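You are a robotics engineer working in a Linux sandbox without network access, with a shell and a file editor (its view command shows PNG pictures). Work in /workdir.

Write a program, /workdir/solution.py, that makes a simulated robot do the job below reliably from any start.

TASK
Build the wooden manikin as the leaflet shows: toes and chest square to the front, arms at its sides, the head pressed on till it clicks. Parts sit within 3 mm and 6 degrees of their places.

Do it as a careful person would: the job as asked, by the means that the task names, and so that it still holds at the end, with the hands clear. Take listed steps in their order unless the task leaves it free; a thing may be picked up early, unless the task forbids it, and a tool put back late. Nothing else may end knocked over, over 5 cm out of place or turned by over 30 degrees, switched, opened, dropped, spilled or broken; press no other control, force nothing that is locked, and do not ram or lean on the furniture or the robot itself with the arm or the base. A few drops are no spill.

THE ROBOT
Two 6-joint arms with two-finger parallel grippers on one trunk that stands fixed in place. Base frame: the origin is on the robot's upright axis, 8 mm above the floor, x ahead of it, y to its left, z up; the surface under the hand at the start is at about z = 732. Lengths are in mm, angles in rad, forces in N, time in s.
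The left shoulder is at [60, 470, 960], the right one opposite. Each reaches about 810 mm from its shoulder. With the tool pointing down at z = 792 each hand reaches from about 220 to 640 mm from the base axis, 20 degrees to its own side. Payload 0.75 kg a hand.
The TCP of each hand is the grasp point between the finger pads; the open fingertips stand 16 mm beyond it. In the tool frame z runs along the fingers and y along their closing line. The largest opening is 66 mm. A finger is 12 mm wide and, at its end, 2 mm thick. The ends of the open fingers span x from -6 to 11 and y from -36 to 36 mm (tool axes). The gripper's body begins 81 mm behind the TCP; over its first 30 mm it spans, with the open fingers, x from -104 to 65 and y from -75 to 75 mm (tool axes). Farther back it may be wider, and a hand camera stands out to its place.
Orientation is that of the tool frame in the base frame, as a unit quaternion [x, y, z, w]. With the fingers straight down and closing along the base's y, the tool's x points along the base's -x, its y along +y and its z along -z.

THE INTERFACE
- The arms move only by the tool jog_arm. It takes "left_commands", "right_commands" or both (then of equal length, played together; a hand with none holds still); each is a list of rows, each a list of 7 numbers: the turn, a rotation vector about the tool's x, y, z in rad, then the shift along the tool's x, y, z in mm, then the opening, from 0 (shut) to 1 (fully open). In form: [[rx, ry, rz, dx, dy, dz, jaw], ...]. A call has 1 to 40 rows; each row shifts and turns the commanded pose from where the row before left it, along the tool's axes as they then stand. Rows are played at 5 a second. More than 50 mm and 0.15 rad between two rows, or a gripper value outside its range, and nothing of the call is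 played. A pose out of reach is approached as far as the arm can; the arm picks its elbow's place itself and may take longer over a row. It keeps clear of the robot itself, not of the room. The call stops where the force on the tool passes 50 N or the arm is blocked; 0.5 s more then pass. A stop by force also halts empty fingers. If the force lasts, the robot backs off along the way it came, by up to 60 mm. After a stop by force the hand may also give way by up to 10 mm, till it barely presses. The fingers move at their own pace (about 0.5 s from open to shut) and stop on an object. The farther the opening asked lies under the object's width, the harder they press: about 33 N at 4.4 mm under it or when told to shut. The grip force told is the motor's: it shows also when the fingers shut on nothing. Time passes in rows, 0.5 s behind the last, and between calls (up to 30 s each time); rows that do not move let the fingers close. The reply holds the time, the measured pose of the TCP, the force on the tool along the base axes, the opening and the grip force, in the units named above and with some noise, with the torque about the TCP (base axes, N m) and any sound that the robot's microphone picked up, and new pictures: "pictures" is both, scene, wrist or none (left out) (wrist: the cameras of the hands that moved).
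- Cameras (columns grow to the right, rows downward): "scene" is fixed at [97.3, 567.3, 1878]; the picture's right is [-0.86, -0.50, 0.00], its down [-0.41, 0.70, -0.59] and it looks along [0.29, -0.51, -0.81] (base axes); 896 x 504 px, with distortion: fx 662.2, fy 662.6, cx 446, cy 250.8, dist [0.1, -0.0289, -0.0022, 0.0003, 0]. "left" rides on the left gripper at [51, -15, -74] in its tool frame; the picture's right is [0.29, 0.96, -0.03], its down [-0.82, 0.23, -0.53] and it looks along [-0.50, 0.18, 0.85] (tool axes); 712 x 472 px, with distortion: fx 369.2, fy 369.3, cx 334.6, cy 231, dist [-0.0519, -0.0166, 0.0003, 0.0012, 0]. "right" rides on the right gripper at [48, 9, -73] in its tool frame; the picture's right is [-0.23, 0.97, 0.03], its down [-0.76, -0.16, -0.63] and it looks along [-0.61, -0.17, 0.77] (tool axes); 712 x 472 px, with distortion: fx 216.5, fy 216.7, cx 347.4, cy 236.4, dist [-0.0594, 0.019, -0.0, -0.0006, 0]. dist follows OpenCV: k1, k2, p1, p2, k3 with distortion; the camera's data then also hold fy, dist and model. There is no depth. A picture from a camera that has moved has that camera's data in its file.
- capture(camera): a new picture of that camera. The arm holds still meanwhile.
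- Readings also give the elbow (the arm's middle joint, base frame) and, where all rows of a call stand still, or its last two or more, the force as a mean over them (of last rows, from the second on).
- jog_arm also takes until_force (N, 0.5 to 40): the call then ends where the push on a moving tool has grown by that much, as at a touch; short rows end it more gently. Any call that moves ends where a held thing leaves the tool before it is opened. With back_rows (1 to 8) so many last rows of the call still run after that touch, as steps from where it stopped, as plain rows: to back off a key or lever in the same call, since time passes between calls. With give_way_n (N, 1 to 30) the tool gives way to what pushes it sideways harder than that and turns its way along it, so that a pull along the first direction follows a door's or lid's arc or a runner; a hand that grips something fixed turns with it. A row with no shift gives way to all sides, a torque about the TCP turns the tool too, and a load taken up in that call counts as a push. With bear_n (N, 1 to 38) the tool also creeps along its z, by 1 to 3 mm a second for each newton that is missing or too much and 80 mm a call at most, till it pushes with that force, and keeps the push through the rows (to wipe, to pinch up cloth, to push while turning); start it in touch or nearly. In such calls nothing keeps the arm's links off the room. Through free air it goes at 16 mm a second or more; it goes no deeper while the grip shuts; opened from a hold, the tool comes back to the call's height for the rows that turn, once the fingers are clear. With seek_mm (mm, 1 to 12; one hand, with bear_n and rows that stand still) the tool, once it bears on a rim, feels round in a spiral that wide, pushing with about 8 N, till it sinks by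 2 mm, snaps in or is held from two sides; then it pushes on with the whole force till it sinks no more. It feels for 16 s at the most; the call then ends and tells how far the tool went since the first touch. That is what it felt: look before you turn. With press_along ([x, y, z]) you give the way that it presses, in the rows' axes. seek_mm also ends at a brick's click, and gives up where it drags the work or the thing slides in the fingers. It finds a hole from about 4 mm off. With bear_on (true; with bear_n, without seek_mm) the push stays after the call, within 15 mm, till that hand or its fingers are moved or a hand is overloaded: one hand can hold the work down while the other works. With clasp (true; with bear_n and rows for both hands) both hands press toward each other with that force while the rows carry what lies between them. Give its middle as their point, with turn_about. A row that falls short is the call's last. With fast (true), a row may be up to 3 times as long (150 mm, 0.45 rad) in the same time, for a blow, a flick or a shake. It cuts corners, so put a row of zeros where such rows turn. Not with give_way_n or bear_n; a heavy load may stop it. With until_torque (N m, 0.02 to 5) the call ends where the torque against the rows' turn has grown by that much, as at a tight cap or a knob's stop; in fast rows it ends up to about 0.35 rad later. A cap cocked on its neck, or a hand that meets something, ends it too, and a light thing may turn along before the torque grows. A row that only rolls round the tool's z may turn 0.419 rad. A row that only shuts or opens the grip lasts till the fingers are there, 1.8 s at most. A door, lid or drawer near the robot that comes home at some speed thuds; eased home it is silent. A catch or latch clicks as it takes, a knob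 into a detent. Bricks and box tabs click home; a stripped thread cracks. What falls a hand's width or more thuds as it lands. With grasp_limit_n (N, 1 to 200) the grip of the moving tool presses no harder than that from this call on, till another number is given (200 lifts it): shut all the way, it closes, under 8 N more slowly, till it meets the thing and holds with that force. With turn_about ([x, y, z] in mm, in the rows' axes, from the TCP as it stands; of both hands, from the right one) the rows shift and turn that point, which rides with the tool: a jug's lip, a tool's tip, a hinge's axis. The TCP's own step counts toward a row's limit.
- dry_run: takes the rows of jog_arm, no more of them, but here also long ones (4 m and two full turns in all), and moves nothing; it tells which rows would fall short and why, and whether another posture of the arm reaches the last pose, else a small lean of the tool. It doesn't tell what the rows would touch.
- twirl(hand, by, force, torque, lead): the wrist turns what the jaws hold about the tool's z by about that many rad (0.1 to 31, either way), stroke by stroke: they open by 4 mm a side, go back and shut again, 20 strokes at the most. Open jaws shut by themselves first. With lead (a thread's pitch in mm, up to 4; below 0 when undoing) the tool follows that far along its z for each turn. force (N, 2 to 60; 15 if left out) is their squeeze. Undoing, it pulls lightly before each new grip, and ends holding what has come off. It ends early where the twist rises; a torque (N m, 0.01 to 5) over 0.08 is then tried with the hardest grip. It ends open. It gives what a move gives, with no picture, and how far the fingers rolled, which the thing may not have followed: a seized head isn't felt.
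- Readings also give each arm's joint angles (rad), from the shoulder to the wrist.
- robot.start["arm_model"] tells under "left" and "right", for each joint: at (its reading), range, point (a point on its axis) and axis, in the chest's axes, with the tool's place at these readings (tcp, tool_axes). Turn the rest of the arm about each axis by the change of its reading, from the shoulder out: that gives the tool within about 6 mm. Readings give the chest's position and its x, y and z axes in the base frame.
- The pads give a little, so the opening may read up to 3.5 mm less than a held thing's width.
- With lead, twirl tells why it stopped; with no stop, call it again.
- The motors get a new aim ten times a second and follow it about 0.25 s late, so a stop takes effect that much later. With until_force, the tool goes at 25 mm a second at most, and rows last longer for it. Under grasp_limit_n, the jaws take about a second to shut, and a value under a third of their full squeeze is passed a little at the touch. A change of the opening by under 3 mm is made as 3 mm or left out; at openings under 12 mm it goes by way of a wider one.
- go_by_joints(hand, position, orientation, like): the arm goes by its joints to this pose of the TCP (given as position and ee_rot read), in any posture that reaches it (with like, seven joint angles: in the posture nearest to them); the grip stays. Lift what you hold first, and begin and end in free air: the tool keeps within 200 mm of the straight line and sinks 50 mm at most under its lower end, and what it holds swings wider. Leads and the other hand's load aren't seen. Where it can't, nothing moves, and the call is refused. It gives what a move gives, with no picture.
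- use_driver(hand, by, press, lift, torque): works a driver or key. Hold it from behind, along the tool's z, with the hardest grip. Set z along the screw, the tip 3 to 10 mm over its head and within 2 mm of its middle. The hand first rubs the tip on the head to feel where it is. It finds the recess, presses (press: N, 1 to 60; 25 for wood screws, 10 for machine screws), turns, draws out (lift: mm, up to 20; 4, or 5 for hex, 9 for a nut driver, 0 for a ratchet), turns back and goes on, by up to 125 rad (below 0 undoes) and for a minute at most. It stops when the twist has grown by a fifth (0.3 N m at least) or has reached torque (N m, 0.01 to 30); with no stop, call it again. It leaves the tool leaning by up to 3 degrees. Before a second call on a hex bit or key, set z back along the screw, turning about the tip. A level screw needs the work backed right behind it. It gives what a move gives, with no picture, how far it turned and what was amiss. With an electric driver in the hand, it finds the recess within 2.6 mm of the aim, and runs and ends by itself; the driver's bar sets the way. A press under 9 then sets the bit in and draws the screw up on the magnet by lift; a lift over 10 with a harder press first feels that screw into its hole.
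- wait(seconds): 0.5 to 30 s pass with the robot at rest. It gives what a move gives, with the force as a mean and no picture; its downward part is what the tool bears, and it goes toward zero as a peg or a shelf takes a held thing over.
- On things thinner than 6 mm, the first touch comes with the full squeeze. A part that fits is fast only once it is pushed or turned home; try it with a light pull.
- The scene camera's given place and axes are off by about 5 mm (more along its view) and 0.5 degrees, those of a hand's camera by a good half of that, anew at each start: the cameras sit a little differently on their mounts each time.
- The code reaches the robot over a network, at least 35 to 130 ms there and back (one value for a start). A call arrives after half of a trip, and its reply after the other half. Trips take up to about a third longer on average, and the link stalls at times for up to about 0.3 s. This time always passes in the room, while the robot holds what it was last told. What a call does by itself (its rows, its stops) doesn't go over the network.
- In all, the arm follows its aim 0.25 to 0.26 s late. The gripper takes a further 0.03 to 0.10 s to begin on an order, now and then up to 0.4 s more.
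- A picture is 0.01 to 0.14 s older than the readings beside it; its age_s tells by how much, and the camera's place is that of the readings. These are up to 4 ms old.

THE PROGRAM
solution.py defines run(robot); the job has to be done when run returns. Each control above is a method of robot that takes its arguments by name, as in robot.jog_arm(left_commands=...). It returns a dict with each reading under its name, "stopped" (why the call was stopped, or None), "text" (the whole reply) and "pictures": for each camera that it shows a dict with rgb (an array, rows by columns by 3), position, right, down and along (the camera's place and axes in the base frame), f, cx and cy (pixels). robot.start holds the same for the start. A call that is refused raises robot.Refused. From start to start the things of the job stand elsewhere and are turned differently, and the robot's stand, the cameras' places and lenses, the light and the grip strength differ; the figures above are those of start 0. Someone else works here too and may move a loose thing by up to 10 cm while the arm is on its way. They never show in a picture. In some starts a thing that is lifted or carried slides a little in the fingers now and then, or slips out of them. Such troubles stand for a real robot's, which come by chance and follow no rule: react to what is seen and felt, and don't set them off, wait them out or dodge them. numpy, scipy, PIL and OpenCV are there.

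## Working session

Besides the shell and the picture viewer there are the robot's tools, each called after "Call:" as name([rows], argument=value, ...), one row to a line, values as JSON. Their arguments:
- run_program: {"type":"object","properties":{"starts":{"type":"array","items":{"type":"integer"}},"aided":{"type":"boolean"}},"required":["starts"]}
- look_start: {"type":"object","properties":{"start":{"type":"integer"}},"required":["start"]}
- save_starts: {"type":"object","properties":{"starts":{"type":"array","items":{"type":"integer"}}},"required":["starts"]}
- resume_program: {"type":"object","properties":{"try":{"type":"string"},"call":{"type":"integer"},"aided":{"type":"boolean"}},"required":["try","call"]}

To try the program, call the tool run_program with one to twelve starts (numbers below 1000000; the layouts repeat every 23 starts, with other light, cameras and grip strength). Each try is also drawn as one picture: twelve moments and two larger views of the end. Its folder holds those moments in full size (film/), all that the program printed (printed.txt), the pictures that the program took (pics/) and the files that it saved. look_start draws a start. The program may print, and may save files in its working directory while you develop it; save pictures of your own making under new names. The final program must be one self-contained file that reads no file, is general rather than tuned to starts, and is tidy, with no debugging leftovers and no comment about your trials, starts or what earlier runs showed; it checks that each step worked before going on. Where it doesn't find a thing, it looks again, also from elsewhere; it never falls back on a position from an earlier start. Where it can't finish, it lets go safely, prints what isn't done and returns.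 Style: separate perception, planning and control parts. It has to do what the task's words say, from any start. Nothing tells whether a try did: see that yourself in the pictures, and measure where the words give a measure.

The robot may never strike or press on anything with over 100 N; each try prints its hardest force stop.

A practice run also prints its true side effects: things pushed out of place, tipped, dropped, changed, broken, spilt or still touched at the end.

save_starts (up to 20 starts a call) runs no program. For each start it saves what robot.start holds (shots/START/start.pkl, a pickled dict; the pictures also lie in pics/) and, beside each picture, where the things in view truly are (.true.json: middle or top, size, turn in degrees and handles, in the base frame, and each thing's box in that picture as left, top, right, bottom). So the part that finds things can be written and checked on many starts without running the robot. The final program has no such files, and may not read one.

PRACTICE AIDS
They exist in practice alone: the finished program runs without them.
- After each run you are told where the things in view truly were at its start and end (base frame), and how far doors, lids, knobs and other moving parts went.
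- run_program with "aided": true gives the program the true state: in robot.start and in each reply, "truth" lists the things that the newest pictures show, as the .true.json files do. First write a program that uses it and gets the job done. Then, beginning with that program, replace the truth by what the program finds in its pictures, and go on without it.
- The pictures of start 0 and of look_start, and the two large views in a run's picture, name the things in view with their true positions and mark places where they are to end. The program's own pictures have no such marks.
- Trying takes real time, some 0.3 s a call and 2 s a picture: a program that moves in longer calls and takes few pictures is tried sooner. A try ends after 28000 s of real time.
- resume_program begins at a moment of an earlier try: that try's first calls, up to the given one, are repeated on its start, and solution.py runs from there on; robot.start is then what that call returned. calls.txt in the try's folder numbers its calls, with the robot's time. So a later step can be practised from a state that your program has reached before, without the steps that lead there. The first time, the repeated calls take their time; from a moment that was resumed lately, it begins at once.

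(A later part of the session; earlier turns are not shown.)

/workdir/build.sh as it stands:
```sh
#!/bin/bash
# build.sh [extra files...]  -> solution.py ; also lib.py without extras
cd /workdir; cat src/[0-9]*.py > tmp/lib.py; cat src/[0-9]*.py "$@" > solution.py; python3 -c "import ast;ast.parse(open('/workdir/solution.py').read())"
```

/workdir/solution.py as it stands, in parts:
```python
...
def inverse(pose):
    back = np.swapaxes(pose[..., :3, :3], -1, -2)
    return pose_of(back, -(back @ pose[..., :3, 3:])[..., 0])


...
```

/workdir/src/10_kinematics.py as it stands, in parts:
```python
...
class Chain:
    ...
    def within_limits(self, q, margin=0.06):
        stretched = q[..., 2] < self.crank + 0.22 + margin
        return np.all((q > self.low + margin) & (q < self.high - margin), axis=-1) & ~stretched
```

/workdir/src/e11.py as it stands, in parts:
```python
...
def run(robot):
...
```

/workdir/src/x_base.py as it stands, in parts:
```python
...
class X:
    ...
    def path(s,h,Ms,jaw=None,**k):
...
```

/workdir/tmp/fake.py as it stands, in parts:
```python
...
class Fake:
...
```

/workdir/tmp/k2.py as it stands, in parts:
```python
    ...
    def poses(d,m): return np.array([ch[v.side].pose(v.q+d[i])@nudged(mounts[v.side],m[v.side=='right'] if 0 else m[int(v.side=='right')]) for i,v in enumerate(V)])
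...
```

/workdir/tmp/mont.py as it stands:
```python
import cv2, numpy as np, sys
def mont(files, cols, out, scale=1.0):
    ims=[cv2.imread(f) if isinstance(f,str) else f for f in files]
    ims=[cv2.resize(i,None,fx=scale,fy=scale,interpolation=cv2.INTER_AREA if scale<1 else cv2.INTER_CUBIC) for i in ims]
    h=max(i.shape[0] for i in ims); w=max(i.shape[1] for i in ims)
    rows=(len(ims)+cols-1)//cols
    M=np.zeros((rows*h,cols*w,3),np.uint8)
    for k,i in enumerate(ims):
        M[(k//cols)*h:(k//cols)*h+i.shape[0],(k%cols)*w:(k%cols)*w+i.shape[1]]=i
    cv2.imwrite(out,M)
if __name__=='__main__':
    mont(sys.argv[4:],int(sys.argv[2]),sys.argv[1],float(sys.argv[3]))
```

```bash
cd /workdir && cat src/30_views.py src/40_planning.py
```

```text
# ======================================================================================
# Perception: pictures and calibration
# ======================================================================================

class View:
    """A picture with its lens and the pose from which it was taken."""

    def __init__(self, picture, side, q=None, width=None):
        self.rgb = np.ascontiguousarray(picture["rgb"], np.uint8)
        self.side, self.q, self.width = side, q, width
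        self.f = float(picture["f"])
        self.focal = np.array([self.f, picture.get("fy", self.f)])
        self.centre = np.array([picture["cx"], picture["cy"]], float)
        self.dist = np.array(picture.get("dist", np.zeros(5)), float)
        axes = np.array([picture["right"], picture["down"], picture["along"]], float).T
        self.told = pose_of(Rotation.from_matrix(axes).as_matrix(), picture["position"])
        self.pose, self.tool = self.told, None

    def place_on(self, chain, mount):
        self.tool = chain.pose(self.q)
        self.pose = self.tool @ mount

    @property
    def eye(self):
        return self.pose[:3, 3]

    def to_pixels(self, local):
        """Pixels of points in the camera's frame; points beside or behind it land far outside."""
        flat = local[..., :2] / np.maximum(local[..., 2:], 1e-3)
        x, y = flat[..., 0], flat[..., 1]
        r2 = np.minimum(x * x + y * y, self.widest ** 2)
        k1, k2, p1, p2, k3 = self.dist.tolist()
        radial = 1 + r2 * (k1 + r2 * (k2 + r2 * k3))
        skew = np.clip(2 * (p1 * y + p2 * x), -0.05, 0.05)
        bent = np.stack([x * (radial + skew) + p2 * r2, y * (radial + skew) + p1 * r2], axis=-1)
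        return np.clip(bent * self.focal.astype(bent.dtype) + self.centre.astype(bent.dtype), -3e4, 3e4)

    def lens_table(self):
        """Undistorted and distorted radii, as far as the lens model rises."""
        radius = np.linspace(0, 4, 2001)
        k1, k2, _, _, k3 = self.dist
        bent = radius * (1 + k1 * radius ** 2 + k2 * radius ** 4 + k3 * radius ** 6)
        count = np.argmax(np.r_[np.diff(bent) < 0.25 * radius[1], True]) + 1
        return radius[:count], bent[:count]

    @property
    def widest(self):
        return float(self.lens_table[0][-1])

    def project(self, points):
        return self.to_pixels(apply(inverse(self.pose).astype(points.dtype), points))

    def local_rays(self, pixels):
        bent = (np.asarray(pixels, float) - self.centre) / self.focal
        radius, table = self.lens_table
        wanted = bent
        for _ in range(3):
            flat = unit(wanted) * np.interp(length(wanted), table, radius)[..., None]
            rays = np.concatenate([flat, np.ones_like(flat[..., :1])], axis=-1)
            wanted = wanted + bent - (self.to_pixels(rays) - self.centre) / self.focal
        return unit(rays)

    def rays(self, pixels):
        return self.local_rays(pixels) @ self.pose[:3, :3].T

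    def shows(self, pixels, border=3):
        """Which pixels lie inside the picture, where the lens model holds."""
        rows, columns = self.rgb.shape[:2]
        inside = np.all((pixels >= border) & (pixels < [columns - border, rows - border]), axis=-1)
        return inside & (length((pixels - self.centre) / self.focal) < 0.97 * self.lens_table[1][-1])


def find_features(view):
    """Rays and descriptors of the picture's corners and blobs, leaving out the black robot."""
    bright = cv2.erode((cv2.blur(view.rgb.max(axis=2), (5, 5)) > 75).astype(np.uint8), np.ones((3, 3)))
    robot = cv2.morphologyEx(1 - bright, cv2.MORPH_OPEN, np.ones((17, 17)))
    sift = cv2.SIFT_create(1000, contrastThreshold=0.025, enable_precise_upscale=True)
    keys, codes = sift.detectAndCompute(cv2.cvtColor(view.rgb, cv2.COLOR_RGB2GRAY),
                                        1 - cv2.dilate(robot, np.ones((13, 13))))
    if len(keys) < 2:
        return np.zeros((0, 3)), np.zeros((0, 128), np.float32)
    pixels = np.array([key.pt for key in keys])
    keep = view.shows(pixels)
    return view.local_rays(pixels[keep]), np.sqrt(codes / codes.sum(axis=1, keepdims=True))[keep]


def match_views(views):
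    """For features seen twice: the two views' numbers and the rays in each camera's frame."""
    features = [find_features(view) for view in views]
    found = []
    for i, j in itertools.combinations(range(len(views)), 2):
        likeness = features[i][1] @ features[j][1].T
        if min(likeness.shape) < 2:
            continue
        own, partner = np.arange(len(likeness)), likeness.argmax(axis=1)
        best, mutual = likeness[own, partner], likeness.argmax(axis=0)[partner] == own
        likeness[own, partner] = 0
        good = mutual & (1 - best < 0.55 * (1 - likeness.max(axis=1)))
        if good.sum() >= 12:
            found.append((np.full(good.sum(), i), np.full(good.sum(), j),
                          features[i][0][good], features[j][0][partner[good]]))
    if not found:
        raise Trouble("the pictures share no features")
    return [np.concatenate(column) for column in zip(*found)]


def calibrate(views, chains):
    """Finds the arms' errors and the cameras' mounts at which the rays to each feature meet.

    Corrects the chains and the views' poses. Returns the mounts and the features' places.
    """
    first, second, rays_a, rays_b = match_views(views)
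    focal = np.array([view.f for view in views])
    told = {}
    for side, chain in chains.items():
        mounts = np.array([inverse(chain.read_pose(v.q)) @ v.told for v in views if v.side == side])
        told[side] = pose_of(Rotation.from_matrix(mounts[:, :3, :3]).mean().as_matrix(), mounts[:, :3, 3].mean(axis=0))
    spread = np.tile([0.02, 0.012, 0.015, 0.07, 0.025, 0.07] + ([0.004] * 3 + [3.0] * 3) * 2, len(chains))

    def mounts_for(values):
        return {side: nudged(told[side], own[12:]) for side, own in zip(chains, values.reshape(-1, 18))}

    def lines(values):
        mounts = mounts_for(values)
        for chain, own in zip(chains.values(), values.reshape(-1, 18)):
            chain.correct(own[:6], own[6:12])
        for view in views:
            view.place_on(chains[view.side], mounts[view.side])
        poses = np.array([view.pose for view in views])
        return (poses[first, :3, 3], np.einsum("nij,nj->ni", poses[first, :3, :3], rays_a),
                poses[second, :3, 3], np.einsum("nij,nj->ni", poses[second, :3, :3], rays_b))

    def misses(values):
        eye_a, a, eye_b, b = lines(values)
        across_a, across_b = np.cross(eye_b - eye_a, a), np.cross(eye_b - eye_a, b)
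        scale = np.hypot(length(across_b) / focal[first], length(across_a) / focal[second])
        return np.sum(across_a * b, axis=1) / np.maximum(scale, 0.05)

    values = np.zeros(len(spread))
    for tolerance in (20, 10, 5, 3, 2, 1, 0.7, 0.5, 0.5, 0.5, 0.5):
        miss = misses(values)
        slope = np.stack([misses(values + 1e-3 * row) - miss for row in np.diag(spread)], axis=1) * 1e3
        weight = 0.25 / (tolerance * (1 + (miss / tolerance) ** 2)) ** 2
        values -= spread * np.linalg.solve((slope.T * weight) @ slope + np.eye(len(spread)),
                                           (slope.T * weight) @ miss + values / spread)
    meeting = np.abs(misses(values)) < 0.5
    if meeting.mean() < 0.3:
        raise Trouble("the pictures do not agree on the arms' calibration")
    return mounts_for(values), landmarks(*(part[meeting] for part in lines(values)))


def landmarks(eye_a, a, eye_b, b):
    """Places at which several well-spread pairs of rays meet."""
    normal = np.cross(a, b)
    reach = np.sum(np.cross(eye_b - eye_a, b) * normal, axis=1) / np.maximum(length(normal) ** 2, 1e-9)
    points = (eye_a + reach[:, None] * a)[(length(normal) > 0.15) & (reach > 100) & (reach < 1200)]
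    _, cell, count = np.unique(np.floor(points / 8), axis=0, return_inverse=True, return_counts=True)
    means = np.stack([np.bincount(cell, column) / count for column in points.T], axis=1)
    return means[count >= 4]


# ======================================================================================
# Planning: free space
# ======================================================================================

class Room:
    """What an arm has to keep clear of: points on things, and the table's height."""
    PLENTY = 30.0

    def __init__(self, points, floor):
        self.points, self.floor, self.tree = points, floor, cKDTree(points)

    def clearance(self, solids, poses, least=-np.inf):
        """The smallest gap of solids at a row of poses; the search ends once it is under least."""
        poses, gap = poses.reshape(-1, 4, 4), self.PLENTY
        for solid in solids:
            if solid not in LINK:
                gap = min(gap, apply(poses, solid.corners)[..., 2].min() - self.floor)
            middles = cKDTree(apply(poses, solid.middle[None])[:, 0])
            pairs = middles.sparse_distance_matrix(self.tree, solid.radius + max(gap, 0), output_type="ndarray")
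            for index in np.unique(pairs["i"]):
                near = self.points[pairs["j"][pairs["i"] == index]]
                gap = min(gap, solid.distance((near - poses[index, :3, 3]) @ poses[index, :3, :3]).min())
                if gap < least:
                    break
            if gap < least:
                break
        return gap

    def arm_clearance(self, arm, path, front, least=-np.inf):
        """The smallest gap of an arm, with the given solids in front of its hand, along a joint path."""
        upper, fore, tool = arm.chain.frames(path)
        gap = self.clearance(front + hand_back(arm.mount), tool, least)
        return gap if gap < least else min(gap, self.clearance(LINK, np.array([upper, fore]), least))


@functools.lru_cache(maxsize=None)
def coarse_skin(solid):
    return solid.skin(8.0 if solid.radius < 70 else 15.0)


def arm_points(arm):
    upper, fore, tool = arm.chain.frames(arm.q)
    return np.concatenate([apply(pose, coarse_skin(solid))
                           for pose, solids in ((upper, LINK), (fore, LINK), (tool, arm.front + hand_back(arm.mount)))
                           for solid in solids])


def joint_line(start, end):
    return np.linspace(start, end, 2 + int(np.abs(end - start) @ [700, 700, 500, 200, 250, 110] / 25))


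def find_route(arm, goal, room):
    """Joint waypoints from where the arm is to the goal, going over or round what is in the way."""
    ends = np.array([arm.q, goal])
    margin = min(25.0, 0.9 * room.arm_clearance(arm, ends, arm.front) - 1)

    def free(a, b):
        return room.arm_clearance(arm, joint_line(a, b), arm.front, margin) >= margin

    if free(*ends):
        return [goal]
    chance = np.random.default_rng(0)
    for attempt in range(200):
        lift = 0.12 * (1 + attempt % 6)
        vias = ends + lift * np.array([0, -1, 0.4 * (attempt // 6 % 3), 0, 0, 0])
        vias += chance.normal(0, 0.5 * lift, vias.shape) * (attempt >= 18)
        vias = np.clip(vias, arm.chain.low + 0.07, arm.chain.high - 0.07)
        if arm.chain.within_limits(vias).all() and free(arm.q, vias[0]) and free(vias[1], goal) and free(*vias):
            return [*vias, goal]
    raise Trouble(f"the {arm.side} arm finds no free way")


def rest_posture(arm):
    return arm.chain.solve_read(shift(arm.chain.shoulder + [270, 0, 120]) @ pointing(0, 1.4, 0), 1)


def easy_postures(arm, poses):
    """Joint values for those poses that the arm reaches without strain, and the poses' numbers."""
    q = np.concatenate([arm.chain.solve(poses, bend) for bend in (1, -1)])
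    easy = arm.chain.within_limits(q, 0.12) & (np.abs(q[:, 4]) > 0.2) & (np.abs(q[:, 3]) < 1.9)
    return q[easy], np.nonzero(easy)[0] % len(poses)


def shortest_tour(start, postures):
    tour, left = [start], list(postures)
    while left:
        tour.append(left.pop(int(np.argmin(np.abs(left - tour[-1]) @ [2, 2, 2, 1, 1, 1]))))
    return tour[1:]


def survey_postures(arm, targets, room, chance):
    """One posture for each target that looks at it from well above, all as unlike as can be."""
    chosen, count = [], 300
    for target in targets:
        azimuth = np.arctan2(*(target - arm.chain.shoulder)[1::-1]) + chance.uniform(-1.5, 1.5, count)
        poses = (shift(target) @ pointing(azimuth, chance.uniform(0.6, 1.6, count), chance.uniform(-3, 3, count))
                 @ shift(np.outer(chance.uniform(220, 380, count), [0.2, 0, -1])))
        q, _ = easy_postures(arm, poses[poses[:, 0, 3] > 180])
        if chosen:
            q = q[np.argsort(-length((q[:, None] - chosen) * [3, 2, 2, 1, 2, 0.5]).min(axis=1))]
        chosen += itertools.islice((one for one in q if room.arm_clearance(arm, one, arm.front, 29) > 29), 1)
    return shortest_tour(arm.q, chosen)
```

```bash
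cd /workdir && cat src/50_control.py src/dev_common.py src/e11.py; cat tmp/dev.py tmp/truth.py
```

```text
# ======================================================================================
# Control
# ======================================================================================

class Arm:
    """Moves one arm in joint space and makes up for the sag and friction of its joints."""
    ROW_SHIFT, ROW_TURN, ROWS = 46.0, 0.14, 40

    def __init__(self, rig, side):
        self.rig, self.side = rig, side
        start = rig.robot.start
        self.chain = Chain(start["arm_model"][side], np.array(start["chest position"], float))
        self.take_reading(start)
        self.jaw = float(np.clip(self.width / FULL_OPENING, 0, 1))
        self.way = np.ones(6)       # the direction in which each joint last moved
        self.command = None         # the commanded pose, when known
        self.aim = None             # its joint values
        self.mount = inverse(self.pose) @ View(start["pictures"][side], side).told
        self.load = []              # solids of the held part, in the tool's frame

    def take_reading(self, reply):
        """Merges the coarse joint angles with the finer reading of the tool's pose."""
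        side = self.side
        q = self.chain.from_reading(reply[f"{side}_joint angles"])
        read = pose_of(Rotation.from_quat(reply[f"{side}_ee_rot"]).as_matrix(), reply[f"{side}_position"])
        weight = 1 / np.repeat([7e-4, 0.1], 3)
        rows = np.vstack([weight[:, None] * self.chain.jacobian(q), np.eye(6) / 6e-4])
        gap = np.r_[weight * twist_between(self.chain.read_pose(q), read), np.zeros(6)]
        self.q = q + np.linalg.lstsq(rows, gap, rcond=None)[0]
        self.width = reply[f"{side}_grip_width"]
        self.force = np.array(reply.get(f"{side}_mean force", reply[f"{side}_ft_force"]), float)

    @property
    def pose(self):
        return self.chain.pose(self.q)

    @property
    def front(self):
        """The fingers and what they hold, in the tool's frame."""
        return fingers(round(self.width)) + self.load

    def lead(self, q, way):
        """How far the command has to be ahead of joints that move in the given directions."""
        load = 6.4 * np.sin(q[1] + self.chain.crank) + 3.4 * np.sin(q[1] + q[2])
        sag = np.array([0, 2.3 + 3.25 * load, 6.5, 0.5, 1.5, 0])
        friction = np.array([2.4, 7.2 + 1.85 * abs(load), 7.5, 3.5, 4.0, 3.0])
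        return (way * friction - sag) * 1e-3

    def anchor(self, q):
        """Goes to q by the robot's own joint move, after which the commanded pose is known."""
        self.way = np.where(np.abs(q - self.q) > 0.01, np.sign(q - self.q), 0)
        aim = q + self.lead(q, self.way)
        pose = self.chain.read_pose(aim)
        self.aim = None
        self.rig.call("go_by_joints", hand=self.side, position=pose[:3, 3].tolist(),
                      orientation=Rotation.from_matrix(pose[:3, :3]).as_quat().tolist(),
                      like=self.chain.to_reading(aim))
        self.aim, self.command = aim, pose

    def send(self, aims, **options):
        """Plays joint commands as rows, rounded as the robot rounds them."""
        rows = []
        for aim in aims:
            twist = twist_between(self.command, self.chain.read_pose(aim))
            count = 1 + int(max(length(twist[3:]) / self.ROW_SHIFT, length(twist[:3]) / self.ROW_TURN))
            for pose in self.chain.read_pose(np.linspace(self.aim, aim, count + 1)[1:]):
                step = inverse(self.command) @ pose
                turn, move = rotation_vector(step[:3, :3]).round(4), step[:3, 3].round(1)
                rows.append([*turn.tolist(), *move.tolist(), self.jaw])
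                self.command = self.command @ pose_of(rotation(turn), move)
            self.aim = aim
        for first in range(0, len(rows), self.ROWS):
            reply = self.rig.call("jog_arm", **{f"{self.side}_commands": rows[first:first + self.ROWS]}, **options)
            if reply["stopped"]:
                self.aim, self.command, self.way = self.q.copy(), self.chain.read_pose(self.q), np.zeros(6)
                raise Trouble(f"the {self.side} arm {reply['stopped']}")

    def follow(self, path, take_up=False):
        """Leads the joints through the given values.

        With take_up, joints that turn back first get a row of their own to overcome friction.
        """
        aims, last = [], self.q
        stray = self.aim - self.q - self.lead(self.q, self.way)
        for q in path:
            way = np.where(np.abs(q - last) > 1e-6, np.sign(q - last), self.way)
            stray = stray * np.exp(-np.abs(q - last).max() / 0.02)
            stray = np.where(way == self.way, stray, 0.0)
            if take_up and np.any(way[1:3] != self.way[1:3]):
                aims.append(last + self.lead(last, 0.8 * way) + stray)
            aims.append(q + self.lead(q, way) + stray)
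            self.way, last = way, q
        self.send(aims)

    def travel(self, waypoints):
        """Moves through free air, straight in joint space from one waypoint to the next.

        Rows of tool poses cannot steer a straight wrist, so such stretches go by the joints.
        """
        path = np.concatenate([joint_line(a, b)[1:] for a, b in zip([self.q, *waypoints], waypoints)])
        for straight, stretch in itertools.groupby(path, lambda q: abs(q[4]) < 0.17):
            stretch = list(stretch)
            if straight:
                for q in stretch[:-1][5::6] + stretch[-1:]:
                    self.anchor(q)
            else:
                self.follow(stretch + stretch[-1:])
        if np.abs(self.q - path[-1]).max() > 0.06:
            self.anchor(path[-1])

    def slide(self, goal, step=3.0):
        """Moves the tool along a straight line."""
        path = [self.q]
        for pose in straight_line(self.pose, goal, step):
            path.append(self.chain.solve_near(pose, path[-1]))
        path = np.array(path)
        if not self.chain.within_limits(path, 0.0).all() or np.abs(np.diff(path, axis=0)).max() > 0.5:
            raise Trouble(f"the {self.side} arm cannot follow a straight line there")
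        idle = np.abs(path - self.q).max(axis=0) < 8e-4
        path[:, idle] = self.q[idle]
        self.follow(path[1:], take_up=True)

    def miss(self, goal, point, axis):
        """How far a point of the tool is from its goal: across the axis, along it, and the turn."""
        gap = apply(goal, point) - apply(self.pose, point)
        along = gap @ axis
        return length(gap - along * axis), abs(along), length(twist_between(self.pose, goal)[:3])

    def settle(self, goal, point=(0, 0, 0), axis=UP, within=(0.5, 1.0, 0.012), tries=10):
        """Creeps to a pose in small steps, sparing joints that would have to turn back."""
        point = np.asarray(point, float)
        weight = np.zeros((6, 6))
        weight[:3, :3] = np.eye(3) / within[2]
        weight[3:, 3:] = np.eye(3) / within[0] + np.outer(axis, axis) * (1 / within[1] - 1 / within[0])
        for _ in range(tries):
            if np.all(np.less(self.miss(goal, point, axis), within)):
                return True
            here = apply(self.pose, point)
            gap = weight @ np.r_[twist_between(self.pose, goal)[:3], apply(goal, point) - here]
            self.follow([self.q + self.best_step(weight @ self.chain.jacobian(self.q + self.chain.offsets, point), gap)])
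        return np.all(np.less(self.miss(goal, point, axis), within))

    def best_step(self, effect, gap):
        """The joint step that leaves the least error, counting how roughly each joint answers."""
        onward, back = np.full(6, 5e-4), np.array([1.2, 4.0, 3.0, 1.5, 1.5, 1.5]) * 1e-3
        best = (np.inf, None)
        for moving in itertools.product((False, True), repeat=6):
            moving = np.array(moving)
            if moving.any():
                step = np.zeros(6)
                step[moving] = np.linalg.lstsq(effect[:, moving], gap, rcond=None)[0]
                rough = moving * (np.where(step * self.way > 0, onward, back) + 0.05 * np.abs(step))
                cost = np.sum((gap - effect @ step) ** 2) + np.sum((effect * rough) ** 2)
                best = min(best, (cost, step), key=lambda entry: entry[0])
        return best[1]

    def set_jaw(self, width, force=200):
        self.jaw = float(np.clip(width / FULL_OPENING, 0, 1))
        self.send([self.aim, self.aim], grasp_limit_n=force)


class Rig:
    """The robot: both arms, the cameras and the microphone."""

    def __init__(self, robot):
        self.robot = robot
        self.arms = {side: Arm(self, side) for side in SIDES}
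        self.heard = ""

    def call(self, name, **arguments):
        try:
            reply = getattr(self.robot, name)(**arguments)
        except self.robot.Refused as refusal:
            raise Trouble(f"{name} was refused: {refusal}") from refusal
        if "left_position" in reply:
            for arm in self.arms.values():
                arm.take_reading(reply)
        return reply

    def other(self, arm):
        return self.arms[SIDES[1 - SIDES.index(arm.side)]]

    def look(self, arm):
        self.call("wait", seconds=0.5)
        view = View(self.call("capture", camera=arm.side)["pictures"][arm.side], arm.side, arm.q, arm.width)
        view.place_on(arm.chain, arm.mount)
        return view


import pickle, time
np.set_printoptions(precision=2,suppress=True,linewidth=170)
def toolpose(p,az,pit,roll=0): return pose_of(about(2,az)@about(1,np.pi/2+pit)@about(2,roll),p)
def parkq(arm): return arm.chain.solve(toolpose([330,arm.chain.shoulder[1],1080],0,1.4),1)
def dev_survey(rig,n=18):
    rng=np.random.default_rng(0);views=[]
    for arm in rig.arms.values(): arm.anchor(parkq(arm))
    for h,arm in rig.arms.items():
        mount=inverse(pose_of(Rotation.from_quat(rig.robot.start[h+'_ee_rot']).as_matrix(),rig.robot.start[h+'_position']))@View(rig.robot.start['pictures'][h],h).told
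        Q=[]
        while len(Q)<n:
            p=np.array([rng.uniform(220,520),rng.uniform(-380,230),rng.uniform(980,1080)])
            d=p-arm.chain.shoulder;az=np.arctan2(d[1],d[0])+rng.uniform(-1.2,1.2)
            M=toolpose(p,az,np.radians(rng.uniform(55,105)),rng.uniform(-.6,.6));q=arm.chain.solve(M,1)
            C=M@mount;v=unit(np.array([550,-80,760])-C[:3,3])
            if arm.chain.within_limits(q) and q[4]>.3 and q[2]>.6 and v@C[:3,2]>0.8: Q.append(q)
        while Q:
            q=Q.pop(int(np.argmin([np.abs(q-arm.q).sum() for q in Q])))
            arm.travel([q]);views.append(rig.look(arm))
        arm.travel([parkq(arm)])
    m,L=calibrate(views,{h:a.chain for h,a in rig.arms.items()})
    for h in SIDES: rig.arms[h].mount=m[h]
    return views,L
def dump(name,obj):
    def conv(o):
        if isinstance(o,(list,tuple)): return [conv(a) for a in o]
        if isinstance(o,dict): return {k:conv(v) for k,v in o.items()}
        if isinstance(o,(View,Chain)): return {'__c':type(o).__name__,**{k:v for k,v in o.__dict__.items() if isinstance(o,Chain) or k in('rgb','side','q','width','f','focal','centre','dist','told','pose','tool')}}
        return o
    pickle.dump(conv(obj),open(name,'wb'))
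def lookq(arm,eye,at,rolls=np.linspace(-np.pi,np.pi,36),good=None):
    a=unit(np.array(at,float)-eye);dn=unit(np.cross(a,np.cross([0.01,0,-1],a)))
    C=pose_of(np.array([np.cross(dn,a),dn,a]).T,eye)@spin(np.array(rolls))@inverse(arm.mount)
    Q=np.concatenate([arm.chain.solve(C,b) for b in(1,-1)]);Q=Q[arm.chain.within_limits(Q)]
    Q=Q[np.abs(Q[:,4])>.25]
    if good is not None: Q=Q[good(Q)]
    if not len(Q): return None
    return Q[np.argmin(np.abs(Q[:,3])+.3*np.abs(Q[:,5]))]
def go(rig,arm,q,pts,floor):
    arm.travel(find_route(arm,q,Room(np.r_[pts,arm_points(rig.other(arm))],floor)));ERR.append(length((arm.pose-arm.chain.pose(q))[:3,3]))
def run(robot):
    rig=Rig(robot);views=[];chance=np.random.default_rng(0);t0=time.time()
    wall=block((680,700),(-500,400),(900,1030)).skin(20)
    for arm in rig.arms.values(): arm.anchor(rest_posture(arm))
    for arm in rig.arms.values():
        T=np.array(combinations_of([370,490,610],np.linspace(-330,170,6),[750])).T
        for q in survey_postures(arm,T,Room(np.r_[wall,arm_points(rig.other(arm))],925),chance):
            go(rig,arm,q,wall,925);views.append(rig.look(arm))
        go(rig,arm,rest_posture(arm),wall,925)
    m,L=calibrate(views,{h:a.chain for h,a in rig.arms.items()})
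    for h in SIDES: rig.arms[h].mount=m[h]
    dump('survey.pkl',(views,L,{h:(a.chain,a.mount) for h,a in rig.arms.items()}));print(len(views),round(time.time()-t0),round(time.process_time()))
    print(np.percentile(ERR,[50,90,100]))
ERR=[]
import sys,pickle,time,glob,os; sys.path.insert(0,'/workdir/tmp')
from lib import *
import lib
from plot import plot,mont
np.set_printoptions(precision=2,suppress=True,linewidth=170)
def load(name):
    def conv(o):
        if isinstance(o,list): return [conv(a) for a in o]
        if isinstance(o,dict):
            if '__c' in o:
                v=object.__new__(getattr(lib,o['__c']));v.__dict__.update({k:conv(a) for k,a in o.items()})
                if o['__c']=='Chain' and 'foot' not in o: v.foot=np.eye(4)
                return v
            return {k:conv(v) for k,v in o.items()}
        return o
    return conv(pickle.load(open(name,'rb')))
def ortho(view,origin,ex,ey,xr,yr,k=4,grid=10,gain=None):
    """picture of the plane through origin spanned by ex (right), ey (up)"""
    X,Y=np.meshgrid(np.arange(xr[0],xr[1],1/k),np.arange(yr[1],yr[0],-1/k))
    px=view.project(origin+X[...,None]*ex+Y[...,None]*ey).astype(np.float32)
    im=cv2.remap(view.rgb[...,::-1].copy(),px[...,0],px[...,1],cv2.INTER_CUBIC)
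    if gain: im=(255*(im/255.)**gain).astype(np.uint8)
    if grid:
        o=im.copy()
        for x in np.arange(np.ceil(xr[0]/grid),xr[1]/grid)*grid:
            cv2.line(o,(int((x-xr[0])*k),0),(int((x-xr[0])*k),9999),(255,255,0) if x else (0,0,255))
            if x%(2*grid)==0: cv2.putText(im,f'{x:g}',(int((x-xr[0])*k)+1,10),0,.33,(255,0,0))
        for y in np.arange(np.ceil(yr[0]/grid),yr[1]/grid)*grid:
            cv2.line(o,(0,int((yr[1]-y)*k)),(9999,int((yr[1]-y)*k)),(255,255,0) if y else (0,0,255))
            if y%(2*grid)==0: cv2.putText(im,f'{y:g}',(1,int((yr[1]-y)*k)-1),0,.33,(255,0,0))
        im=cv2.addWeighted(im,.75,o,.25,0)
    return im
def facing(v,c,half=(35,35),k=4,grid=10,up=UP,gain=None):
    a=unit(c-v.eye);ex=unit(np.cross(a,up));return ortho(v,c,ex,np.cross(ex,a),(-half[0],half[0]),(-half[1],half[1]),k,grid,gain)
def label(im,t): cv2.putText(im,str(t),(2,im.shape[0]-4),0,.4,(0,0,255));return im
import json,pickle,numpy as np
def things(s):
    seen={}
    for c in ['scene','left','right']:
        for t in json.load(open(f'/workdir/shots/{s}/pics/000_{c}.true.json'))['things']:
            key=(t['name'],str(t.get('centre',t.get('top'))))
            seen[key]=t
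    return list(seen.values())
```

```bash
cd /workdir && ls runs/021_start130 && tail -12 runs/021_start130/calls.txt | cut -c1-400; cat runs/021_start130/printed.txt | tail -8 | cut -c1-400; cat tmp/fake.py; cat tmp/plot.py
```

```text
calls.txt
film
film.png
pics
printed.txt
solution.py
118 361.4 s jog_arm
119 364.6 s jog_arm
120 365.8 s wait
121 365.9 s capture
122 374.5 s jog_arm
123 383.1 s jog_arm
124 390.0 s jog_arm
125 391.0 s go_by_joints
126 392.1 s wait
127 392.2 s capture
128 400.9 s jog_arm
129 409.5 s jog_arm
    self.follow(stretch + stretch[-1:])
    ~~~~~~~~~~~^^^^^^^^^^^^^^^^^^^^^^^^
  File "solution.py", line 654, in follow
    self.send(aims)
    ~~~~~~~~~^^^^^^
  File "solution.py", line 637, in send
    raise Trouble(f"the {self.side} arm {reply['stopped']}")
<run_path>.Trouble: the right arm stopped in row 40 (right hand): the arm was blocked (forearm on something outside); the commanded pose is now the measured one
import pickle,numpy as np,sys,runpy
sys.path.insert(0,'/workdir/tmp')
import lib
from scipy.spatial.transform import Rotation
class Fake:
    class Refused(Exception): pass
    def __init__(s,n):
        s.start=pickle.load(open(f'/workdir/shots/{n}/start.pkl','rb'));s.calls=0;s.pics=0
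        s.ch={h:lib.Chain(s.start['arm_model'][h],np.array(s.start['chest position'])) for h in lib.SIDES}
        s.q={h:s.ch[h].from_reading(s.start[h+'_joint angles']) for h in lib.SIDES};s.w={h:66. for h in lib.SIDES}
    def reply(s):
        s.calls+=1;r=dict(stopped=None,text='',time_s=0)
        for h in lib.SIDES:
            P=s.ch[h].read_pose(s.q[h]);r.update({h+'_position':P[:3,3],h+'_ee_rot':Rotation.from_matrix(P[:3,:3]).as_quat(),h+'_joint angles':s.ch[h].to_reading(s.q[h]),h+'_grip_width':s.w[h],h+'_ft_force':[0,0,0]})
        return r
    def go_by_joints(s,hand,like,**k): s.q[hand]=s.ch[hand].from_reading(like);return s.reply()
    def wait(s,**k): return s.reply()
    def capture(s,camera): s.pics+=1;return dict(pictures=s.start['pictures'])
    def jog_arm(s,**k):
        for h in lib.SIDES:
            for row in k.get(h+'_commands',[]):
                s.q[h]=s.ch[h].solve_near(s.ch[h].read_pose(s.q[h])@lib.pose_of(lib.rotation(row[:3]),row[3:6]),s.q[h]);s.w[h]=max(row[6]*66,16)
        return s.reply()
if __name__=='__main__':
    g=runpy.run_path('/workdir/solution.py');G=g['run'].__globals__
    G['calibrate']=lambda views,chains:({h:lib.inverse(next(v for v in views if v.side==h).tool)@next(v for v in views if v.side==h).pose for h in chains},np.zeros((0,3)))
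    G['dump']=lambda *a:0
    r=Fake(int(sys.argv[1]));g['run'](r);print(r.calls,r.pics)
import cv2,numpy as np
from mont import mont
COL=[(200,0,0),(0,0,220),(0,150,0),(0,150,220),(200,0,200),(100,100,0),(0,0,0)]
def plot(series,title='',w=400,h=280,line=True,equal=False):
    im=np.full((h,w,3),255,np.uint8)
    X=np.concatenate([np.asarray(s[0],float) for s in series]);Y=np.concatenate([np.asarray(s[1],float) for s in series])
    x0,x1,y0,y1=np.nanmin(X),np.nanmax(X)+1e-9,np.nanmin(Y),np.nanmax(Y)+1e-9
    if equal:
        k=max((x1-x0)/(w-55),(y1-y0)/(h-40));x1=x0+k*(w-55);y1=y0+k*(h-40)
    P=lambda x,y:(int(45+(x-x0)/(x1-x0)*(w-55)),int(h-20-(y-y0)/(y1-y0)*(h-40)))
    def ticks(a,b):
        s=10**np.floor(np.log10((b-a)/3));s*=[k for k in(1,2,5,10) if (b-a)/(s*k)<9][0];return np.arange(np.ceil(a/s),b/s)*s
    for t in ticks(x0,x1): cv2.line(im,P(t,y0),P(t,y1),(225,)*3);cv2.putText(im,f'{t:.4g}',(P(t,y0)[0]-10,h-5),0,0.35,(0,0,0))
    for t in ticks(y0,y1): cv2.line(im,P(x0,t),P(x1,t),(225,)*3);cv2.putText(im,f'{t:.4g}',(2,P(x0,t)[1]+3),0,0.35,(0,0,0))
    for k,s in enumerate(series):
        pts=[P(a,b) for a,b in zip(*s[:2]) if np.isfinite(a+b)]
        if line: cv2.polylines(im,[np.array(pts)],False,COL[k%7],1,cv2.LINE_AA)
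        for p in pts: cv2.circle(im,p,1,COL[k%7],-1)
    cv2.putText(im,title,(50,13),0,0.45,(0,0,0))
    return im
```

```bash
cd /workdir && ls runs/021_start130/film; python3 -c "
import cv2,glob
f=sorted(glob.glob('runs/021_start130/film/*'))
ims=[cv2.imread(x) for x in f[-3:]]
print([i.shape for i in ims])
import numpy as np
cv2.imwrite('tmp/m1.png',np.hstack([cv2.resize(i,(520,390)) for i in ims]))"; cat tmp/mont.py
```

```text
00_0s.png
01_27s.png
02_53s.png
03_79s.png
04_106s.png
05_136s.png
06_160s.png
07_195s.png
08_236s.png
09_291s.png
10_350s.png
11_410s.png
[(400, 640, 3), (400, 640, 3), (400, 640, 3)]
import cv2, numpy as np, sys
def mont(files, cols, out, scale=1.0):
    ims=[cv2.imread(f) if isinstance(f,str) else f for f in files]
    ims=[cv2.resize(i,None,fx=scale,fy=scale,interpolation=cv2.INTER_AREA if scale<1 else cv2.INTER_CUBIC) for i in ims]
    h=max(i.shape[0] for i in ims); w=max(i.shape[1] for i in ims)
    rows=(len(ims)+cols-1)//cols
    M=np.zeros((rows*h,cols*w,3),np.uint8)
    for k,i in enumerate(ims):
        M[(k//cols)*h:(k//cols)*h+i.shape[0],(k%cols)*w:(k%cols)*w+i.shape[1]]=i
    cv2.imwrite(out,M)
if __name__=='__main__':
    mont(sys.argv[4:],int(sys.argv[2]),sys.argv[1],float(sys.argv[3]))
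```

View /workdir/tmp/m1.png

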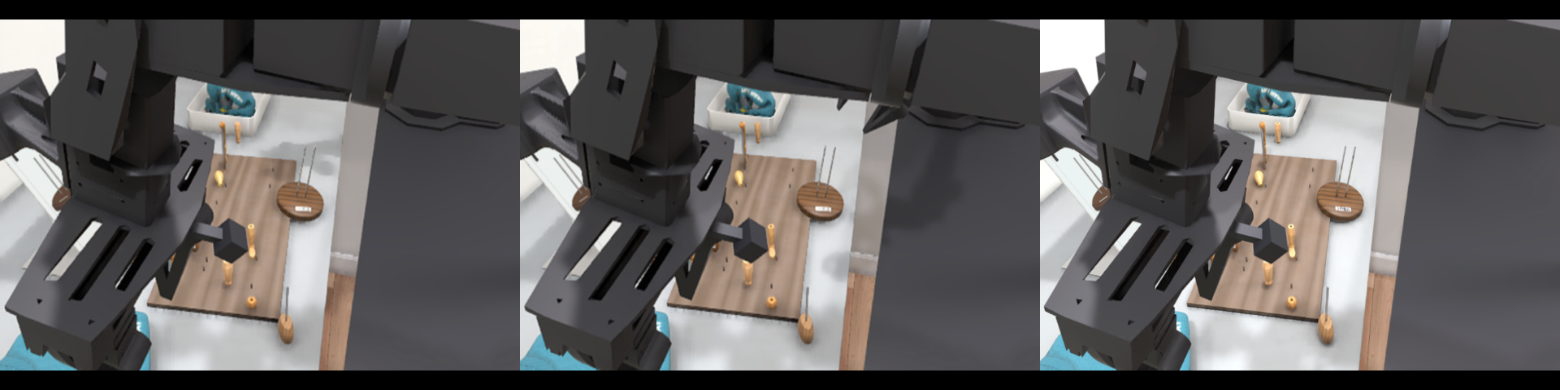

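```bash
cd /workdir && cat > tmp/f2.py <<'E'
import sys;sys.path.insert(0,'tmp')
from fake import *
g=runpy.run_path('/workdir/solution.py');G=g['run'].__globals__
G['calibrate']=lambda views,chains:({h:lib.inverse(next(v for v in views if v.side==h).tool)@next(v for v in views if v.side==h).pose for h in chains},np.zeros((0,3)))
G['dump']=lambda *a:0
r=Fake(15)
T=G['Arm'].travel
def tr(self,w):
    if self.side=='right': print(r.calls,np.array(w).round(2).tolist())
    T(self,w)
G['Arm'].travel=tr
g['run'](r);print(r.ch['right'].low,r.ch['right'].high,r.ch['right'].shoulder,r.ch['right'].crank)
E
python3 tmp/f2.py; sed -n 60,129p runs/021_start130/calls.txt | awk '{printf "%s:%s:%s ",$1,$2,substr($4,1,2)}'
```

```text
48 [[0.2, -0.5, 1.95, 0.21, 1.57, 0.62]]
50 [[0.38, -0.14, 2.07, 0.55, 0.65, 0.66]]
52 [[0.68, 0.22, 1.29, 0.17, 1.4, 0.25]]
55 [[-0.07, 0.31, 1.49, 0.5, 1.2, -1.59]]
58 [[0.5, 0.59, 1.15, 0.67, 0.81, -2.65]]
61 [[0.49, 0.61, 0.62, 0.21, 1.95, -2.25]]
63 [[1.13, 0.78, 0.59, -0.69, 1.49, -2.31]]
65 [[1.48, 0.23, 1.63, -0.64, 1.51, -2.72]]
68 [[1.22, 0.2, 1.74, -0.73, 0.45, -2.85]]
70 [[0.64, -0.05, 1.85, -0.04, 0.8, -2.56]]
72 [[0.76, 0.21, 1.74, 0.87, 0.63, 2.64]]
75 [[0.85, 0.56, 1.15, -0.12, 0.73, 2.92]]
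77 [[1.2, 0.57, 0.62, -0.12, 1.61, 2.68]]
79 [[0.12, 0.68, 0.73, 0.44, 1.76, 2.87]]
82 [[1.46, 0.26, 1.53, -0.71, 1.01, 2.67]]
86 [[1.33, -0.45, 2.39, -0.44, 0.68, 1.34]]
89 [[1.33, -0.59, 2.39, -0.44, 0.67, 1.34], [-0.88, -1.12, 2.76, 0.97, 1.18, 2.47], [-0.88, -1.0, 2.76, 0.97, 1.18, 2.47]]
93 [[-0.52, 0.79, 0.72, 0.73, 1.76, -2.65]]
98 [[0.0, -0.4, 1.92, 0.0, 1.46, 0.0]]
35 1 1
[ 8.23 19.09 31.38]
[-3.05 -1.82  0.03 -3.05 -1.83 -3.05] [3.05 1.22 3.11 3.05 2.2  3.05] [  60.  -470.1  960. ] 0.19594801628124014
60:185.1:jo 61:186.2:wa 62:186.4:ca 63:195.0:jo 64:199.6:jo 65:203.5:jo 66:204.6:wa 67:204.7:ca 68:211.5:jo 69:212.7:wa 70:212.8:ca 71:221.4:jo 72:223.7:jo 73:224.8:wa 74:224.9:ca 75:233.7:jo 76:235.0:jo 77:236.1:wa 78:236.2:ca 79:244.8:jo 80:245.8:jo 81:247.0:wa 82:247.1:ca 83:253.7:jo 84:254.8:wa 85:254.9:ca 86:262.8:jo 87:263.9:wa 88:264.0:ca 89:272.7:jo 90:275.3:jo 91:276.4:wa 92:276.5:ca 93:282.0:jo 94:283.1:wa 95:283.2:ca 96:291.3:jo 97:292.4:wa 98:292.5:ca 99:301.2:jo 100:303.0:jo 101:304.1:wa 102:304.2:ca 103:312.0:jo 104:313.2:wa 105:313.3:ca 106:320.3:jo 107:321.4:wa 108:321.6:ca 109:330.2:jo 110:331.6:jo 111:332.7:wa 112:332.9:ca 113:341.5:jo 114:350.1:jo 115:351.6:jo 116:352.7:wa 117:352.8:ca 118:361.4:jo 119:364.6:jo 120:365.8:wa 121:365.9:ca 122:374.5:jo 123:383.1:jo 124:390.0:jo 125:391.0:go 126:392.1:wa 127:392.2:ca 128:400.9:jo 129:409.5:jo 
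```

```bash
cd /workdir && python3 - <<'E'
import re
p='src/10_kinematics.py';s=open(p).read()
s=s.replace('''        stretched = q[..., 2] < self.crank + 0.22 + margin
        return np.all((q > self.low + margin) & (q < self.high - margin), axis=-1) & ~stretched
''','''        """Whether joints are in range, with the wrist neither at full stretch nor over the waist."""
        stretched = q[..., 2] < self.crank + 0.22 + margin
        out = self.upper * np.sin(q[..., 1] + self.crank) + self.fore * np.sin(q[..., 1] + q[..., 2])
        return np.all((q > self.low + margin) & (q < self.high - margin), axis=-1) & ~stretched & (out > 130)
''');open(p,'w').write(s)
p='src/40_planning.py';s=open(p).read()
s=s.replace("poses[poses[:, 0, 3] > 180])","poses[(poses[:, 0, 3] > 180) & (np.abs(poses[:, 1, 3]) < 480)])")
open(p,'w').write(s)
p='src/e11.py';s=open(p).read()
s=s.replace("def run(robot):","def run(robot):\n    try: run2(robot)\n    except Trouble as e: print(e)\ndef run2(robot):")
open(p,'w').write(s)
E
./build.sh; ./build.sh src/dev_common.py src/e11.py; python3 tmp/f2.py | tail -24
```

```text
47 [[0.2, -0.5, 1.95, 0.21, 1.57, 0.62]]
49 [[0.14, -0.56, 2.45, 0.01, 0.56, -0.99]]
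51 [[0.14, 0.08, 1.79, 0.52, 0.92, -1.31]]
54 [[0.74, -0.11, 1.9, -0.38, 0.96, -2.16]]
56 [[1.48, 0.23, 1.63, -0.64, 1.51, -2.72]]
59 [[1.06, 0.5, 0.84, -0.31, 1.38, -2.13]]
62 [[0.49, 0.61, 0.62, 0.21, 1.95, -2.25]]
64 [[-0.09, 0.48, 1.2, 0.61, 1.6, -2.0]]
67 [[0.42, 0.43, 1.31, 0.43, 0.87, -2.93]]
69 [[0.65, 0.6, 1.07, 0.68, 1.15, 0.71]]
71 [[0.65, 0.47, 1.06, 0.69, 1.16, 0.72], [1.12, 0.67, 0.67, -0.41, 1.27, 0.42], [1.12, 0.79, 0.67, -0.41, 1.27, 0.42]]
74 [[1.2, 0.57, 0.62, -0.12, 1.61, 2.68]]
76 [[0.85, 0.56, 1.15, -0.12, 0.73, 2.92]]
78 [[0.76, 0.21, 1.74, 0.87, 0.63, 2.64]]
80 [[-0.27, 0.2, 1.78, 1.01, 1.14, 1.72]]
83 [[0.02, 0.47, 0.96, 0.35, 1.72, 2.41]]
86 [[1.16, 0.23, 1.49, -0.36, 1.18, 1.23]]
89 [[1.33, -0.45, 2.39, -0.44, 0.68, 1.34]]
92 [[0.0, -0.4, 1.92, 0.0, 1.46, 0.0]]
35 1 1
[ 8.83 22.96 32.26]
[-3.05 -1.82  0.03 -3.05 -1.83 -3.05] [3.05 1.22 3.11 3.05 2.2  3.05] [  60.  -470.1  960. ] 0.19594801628124014
```

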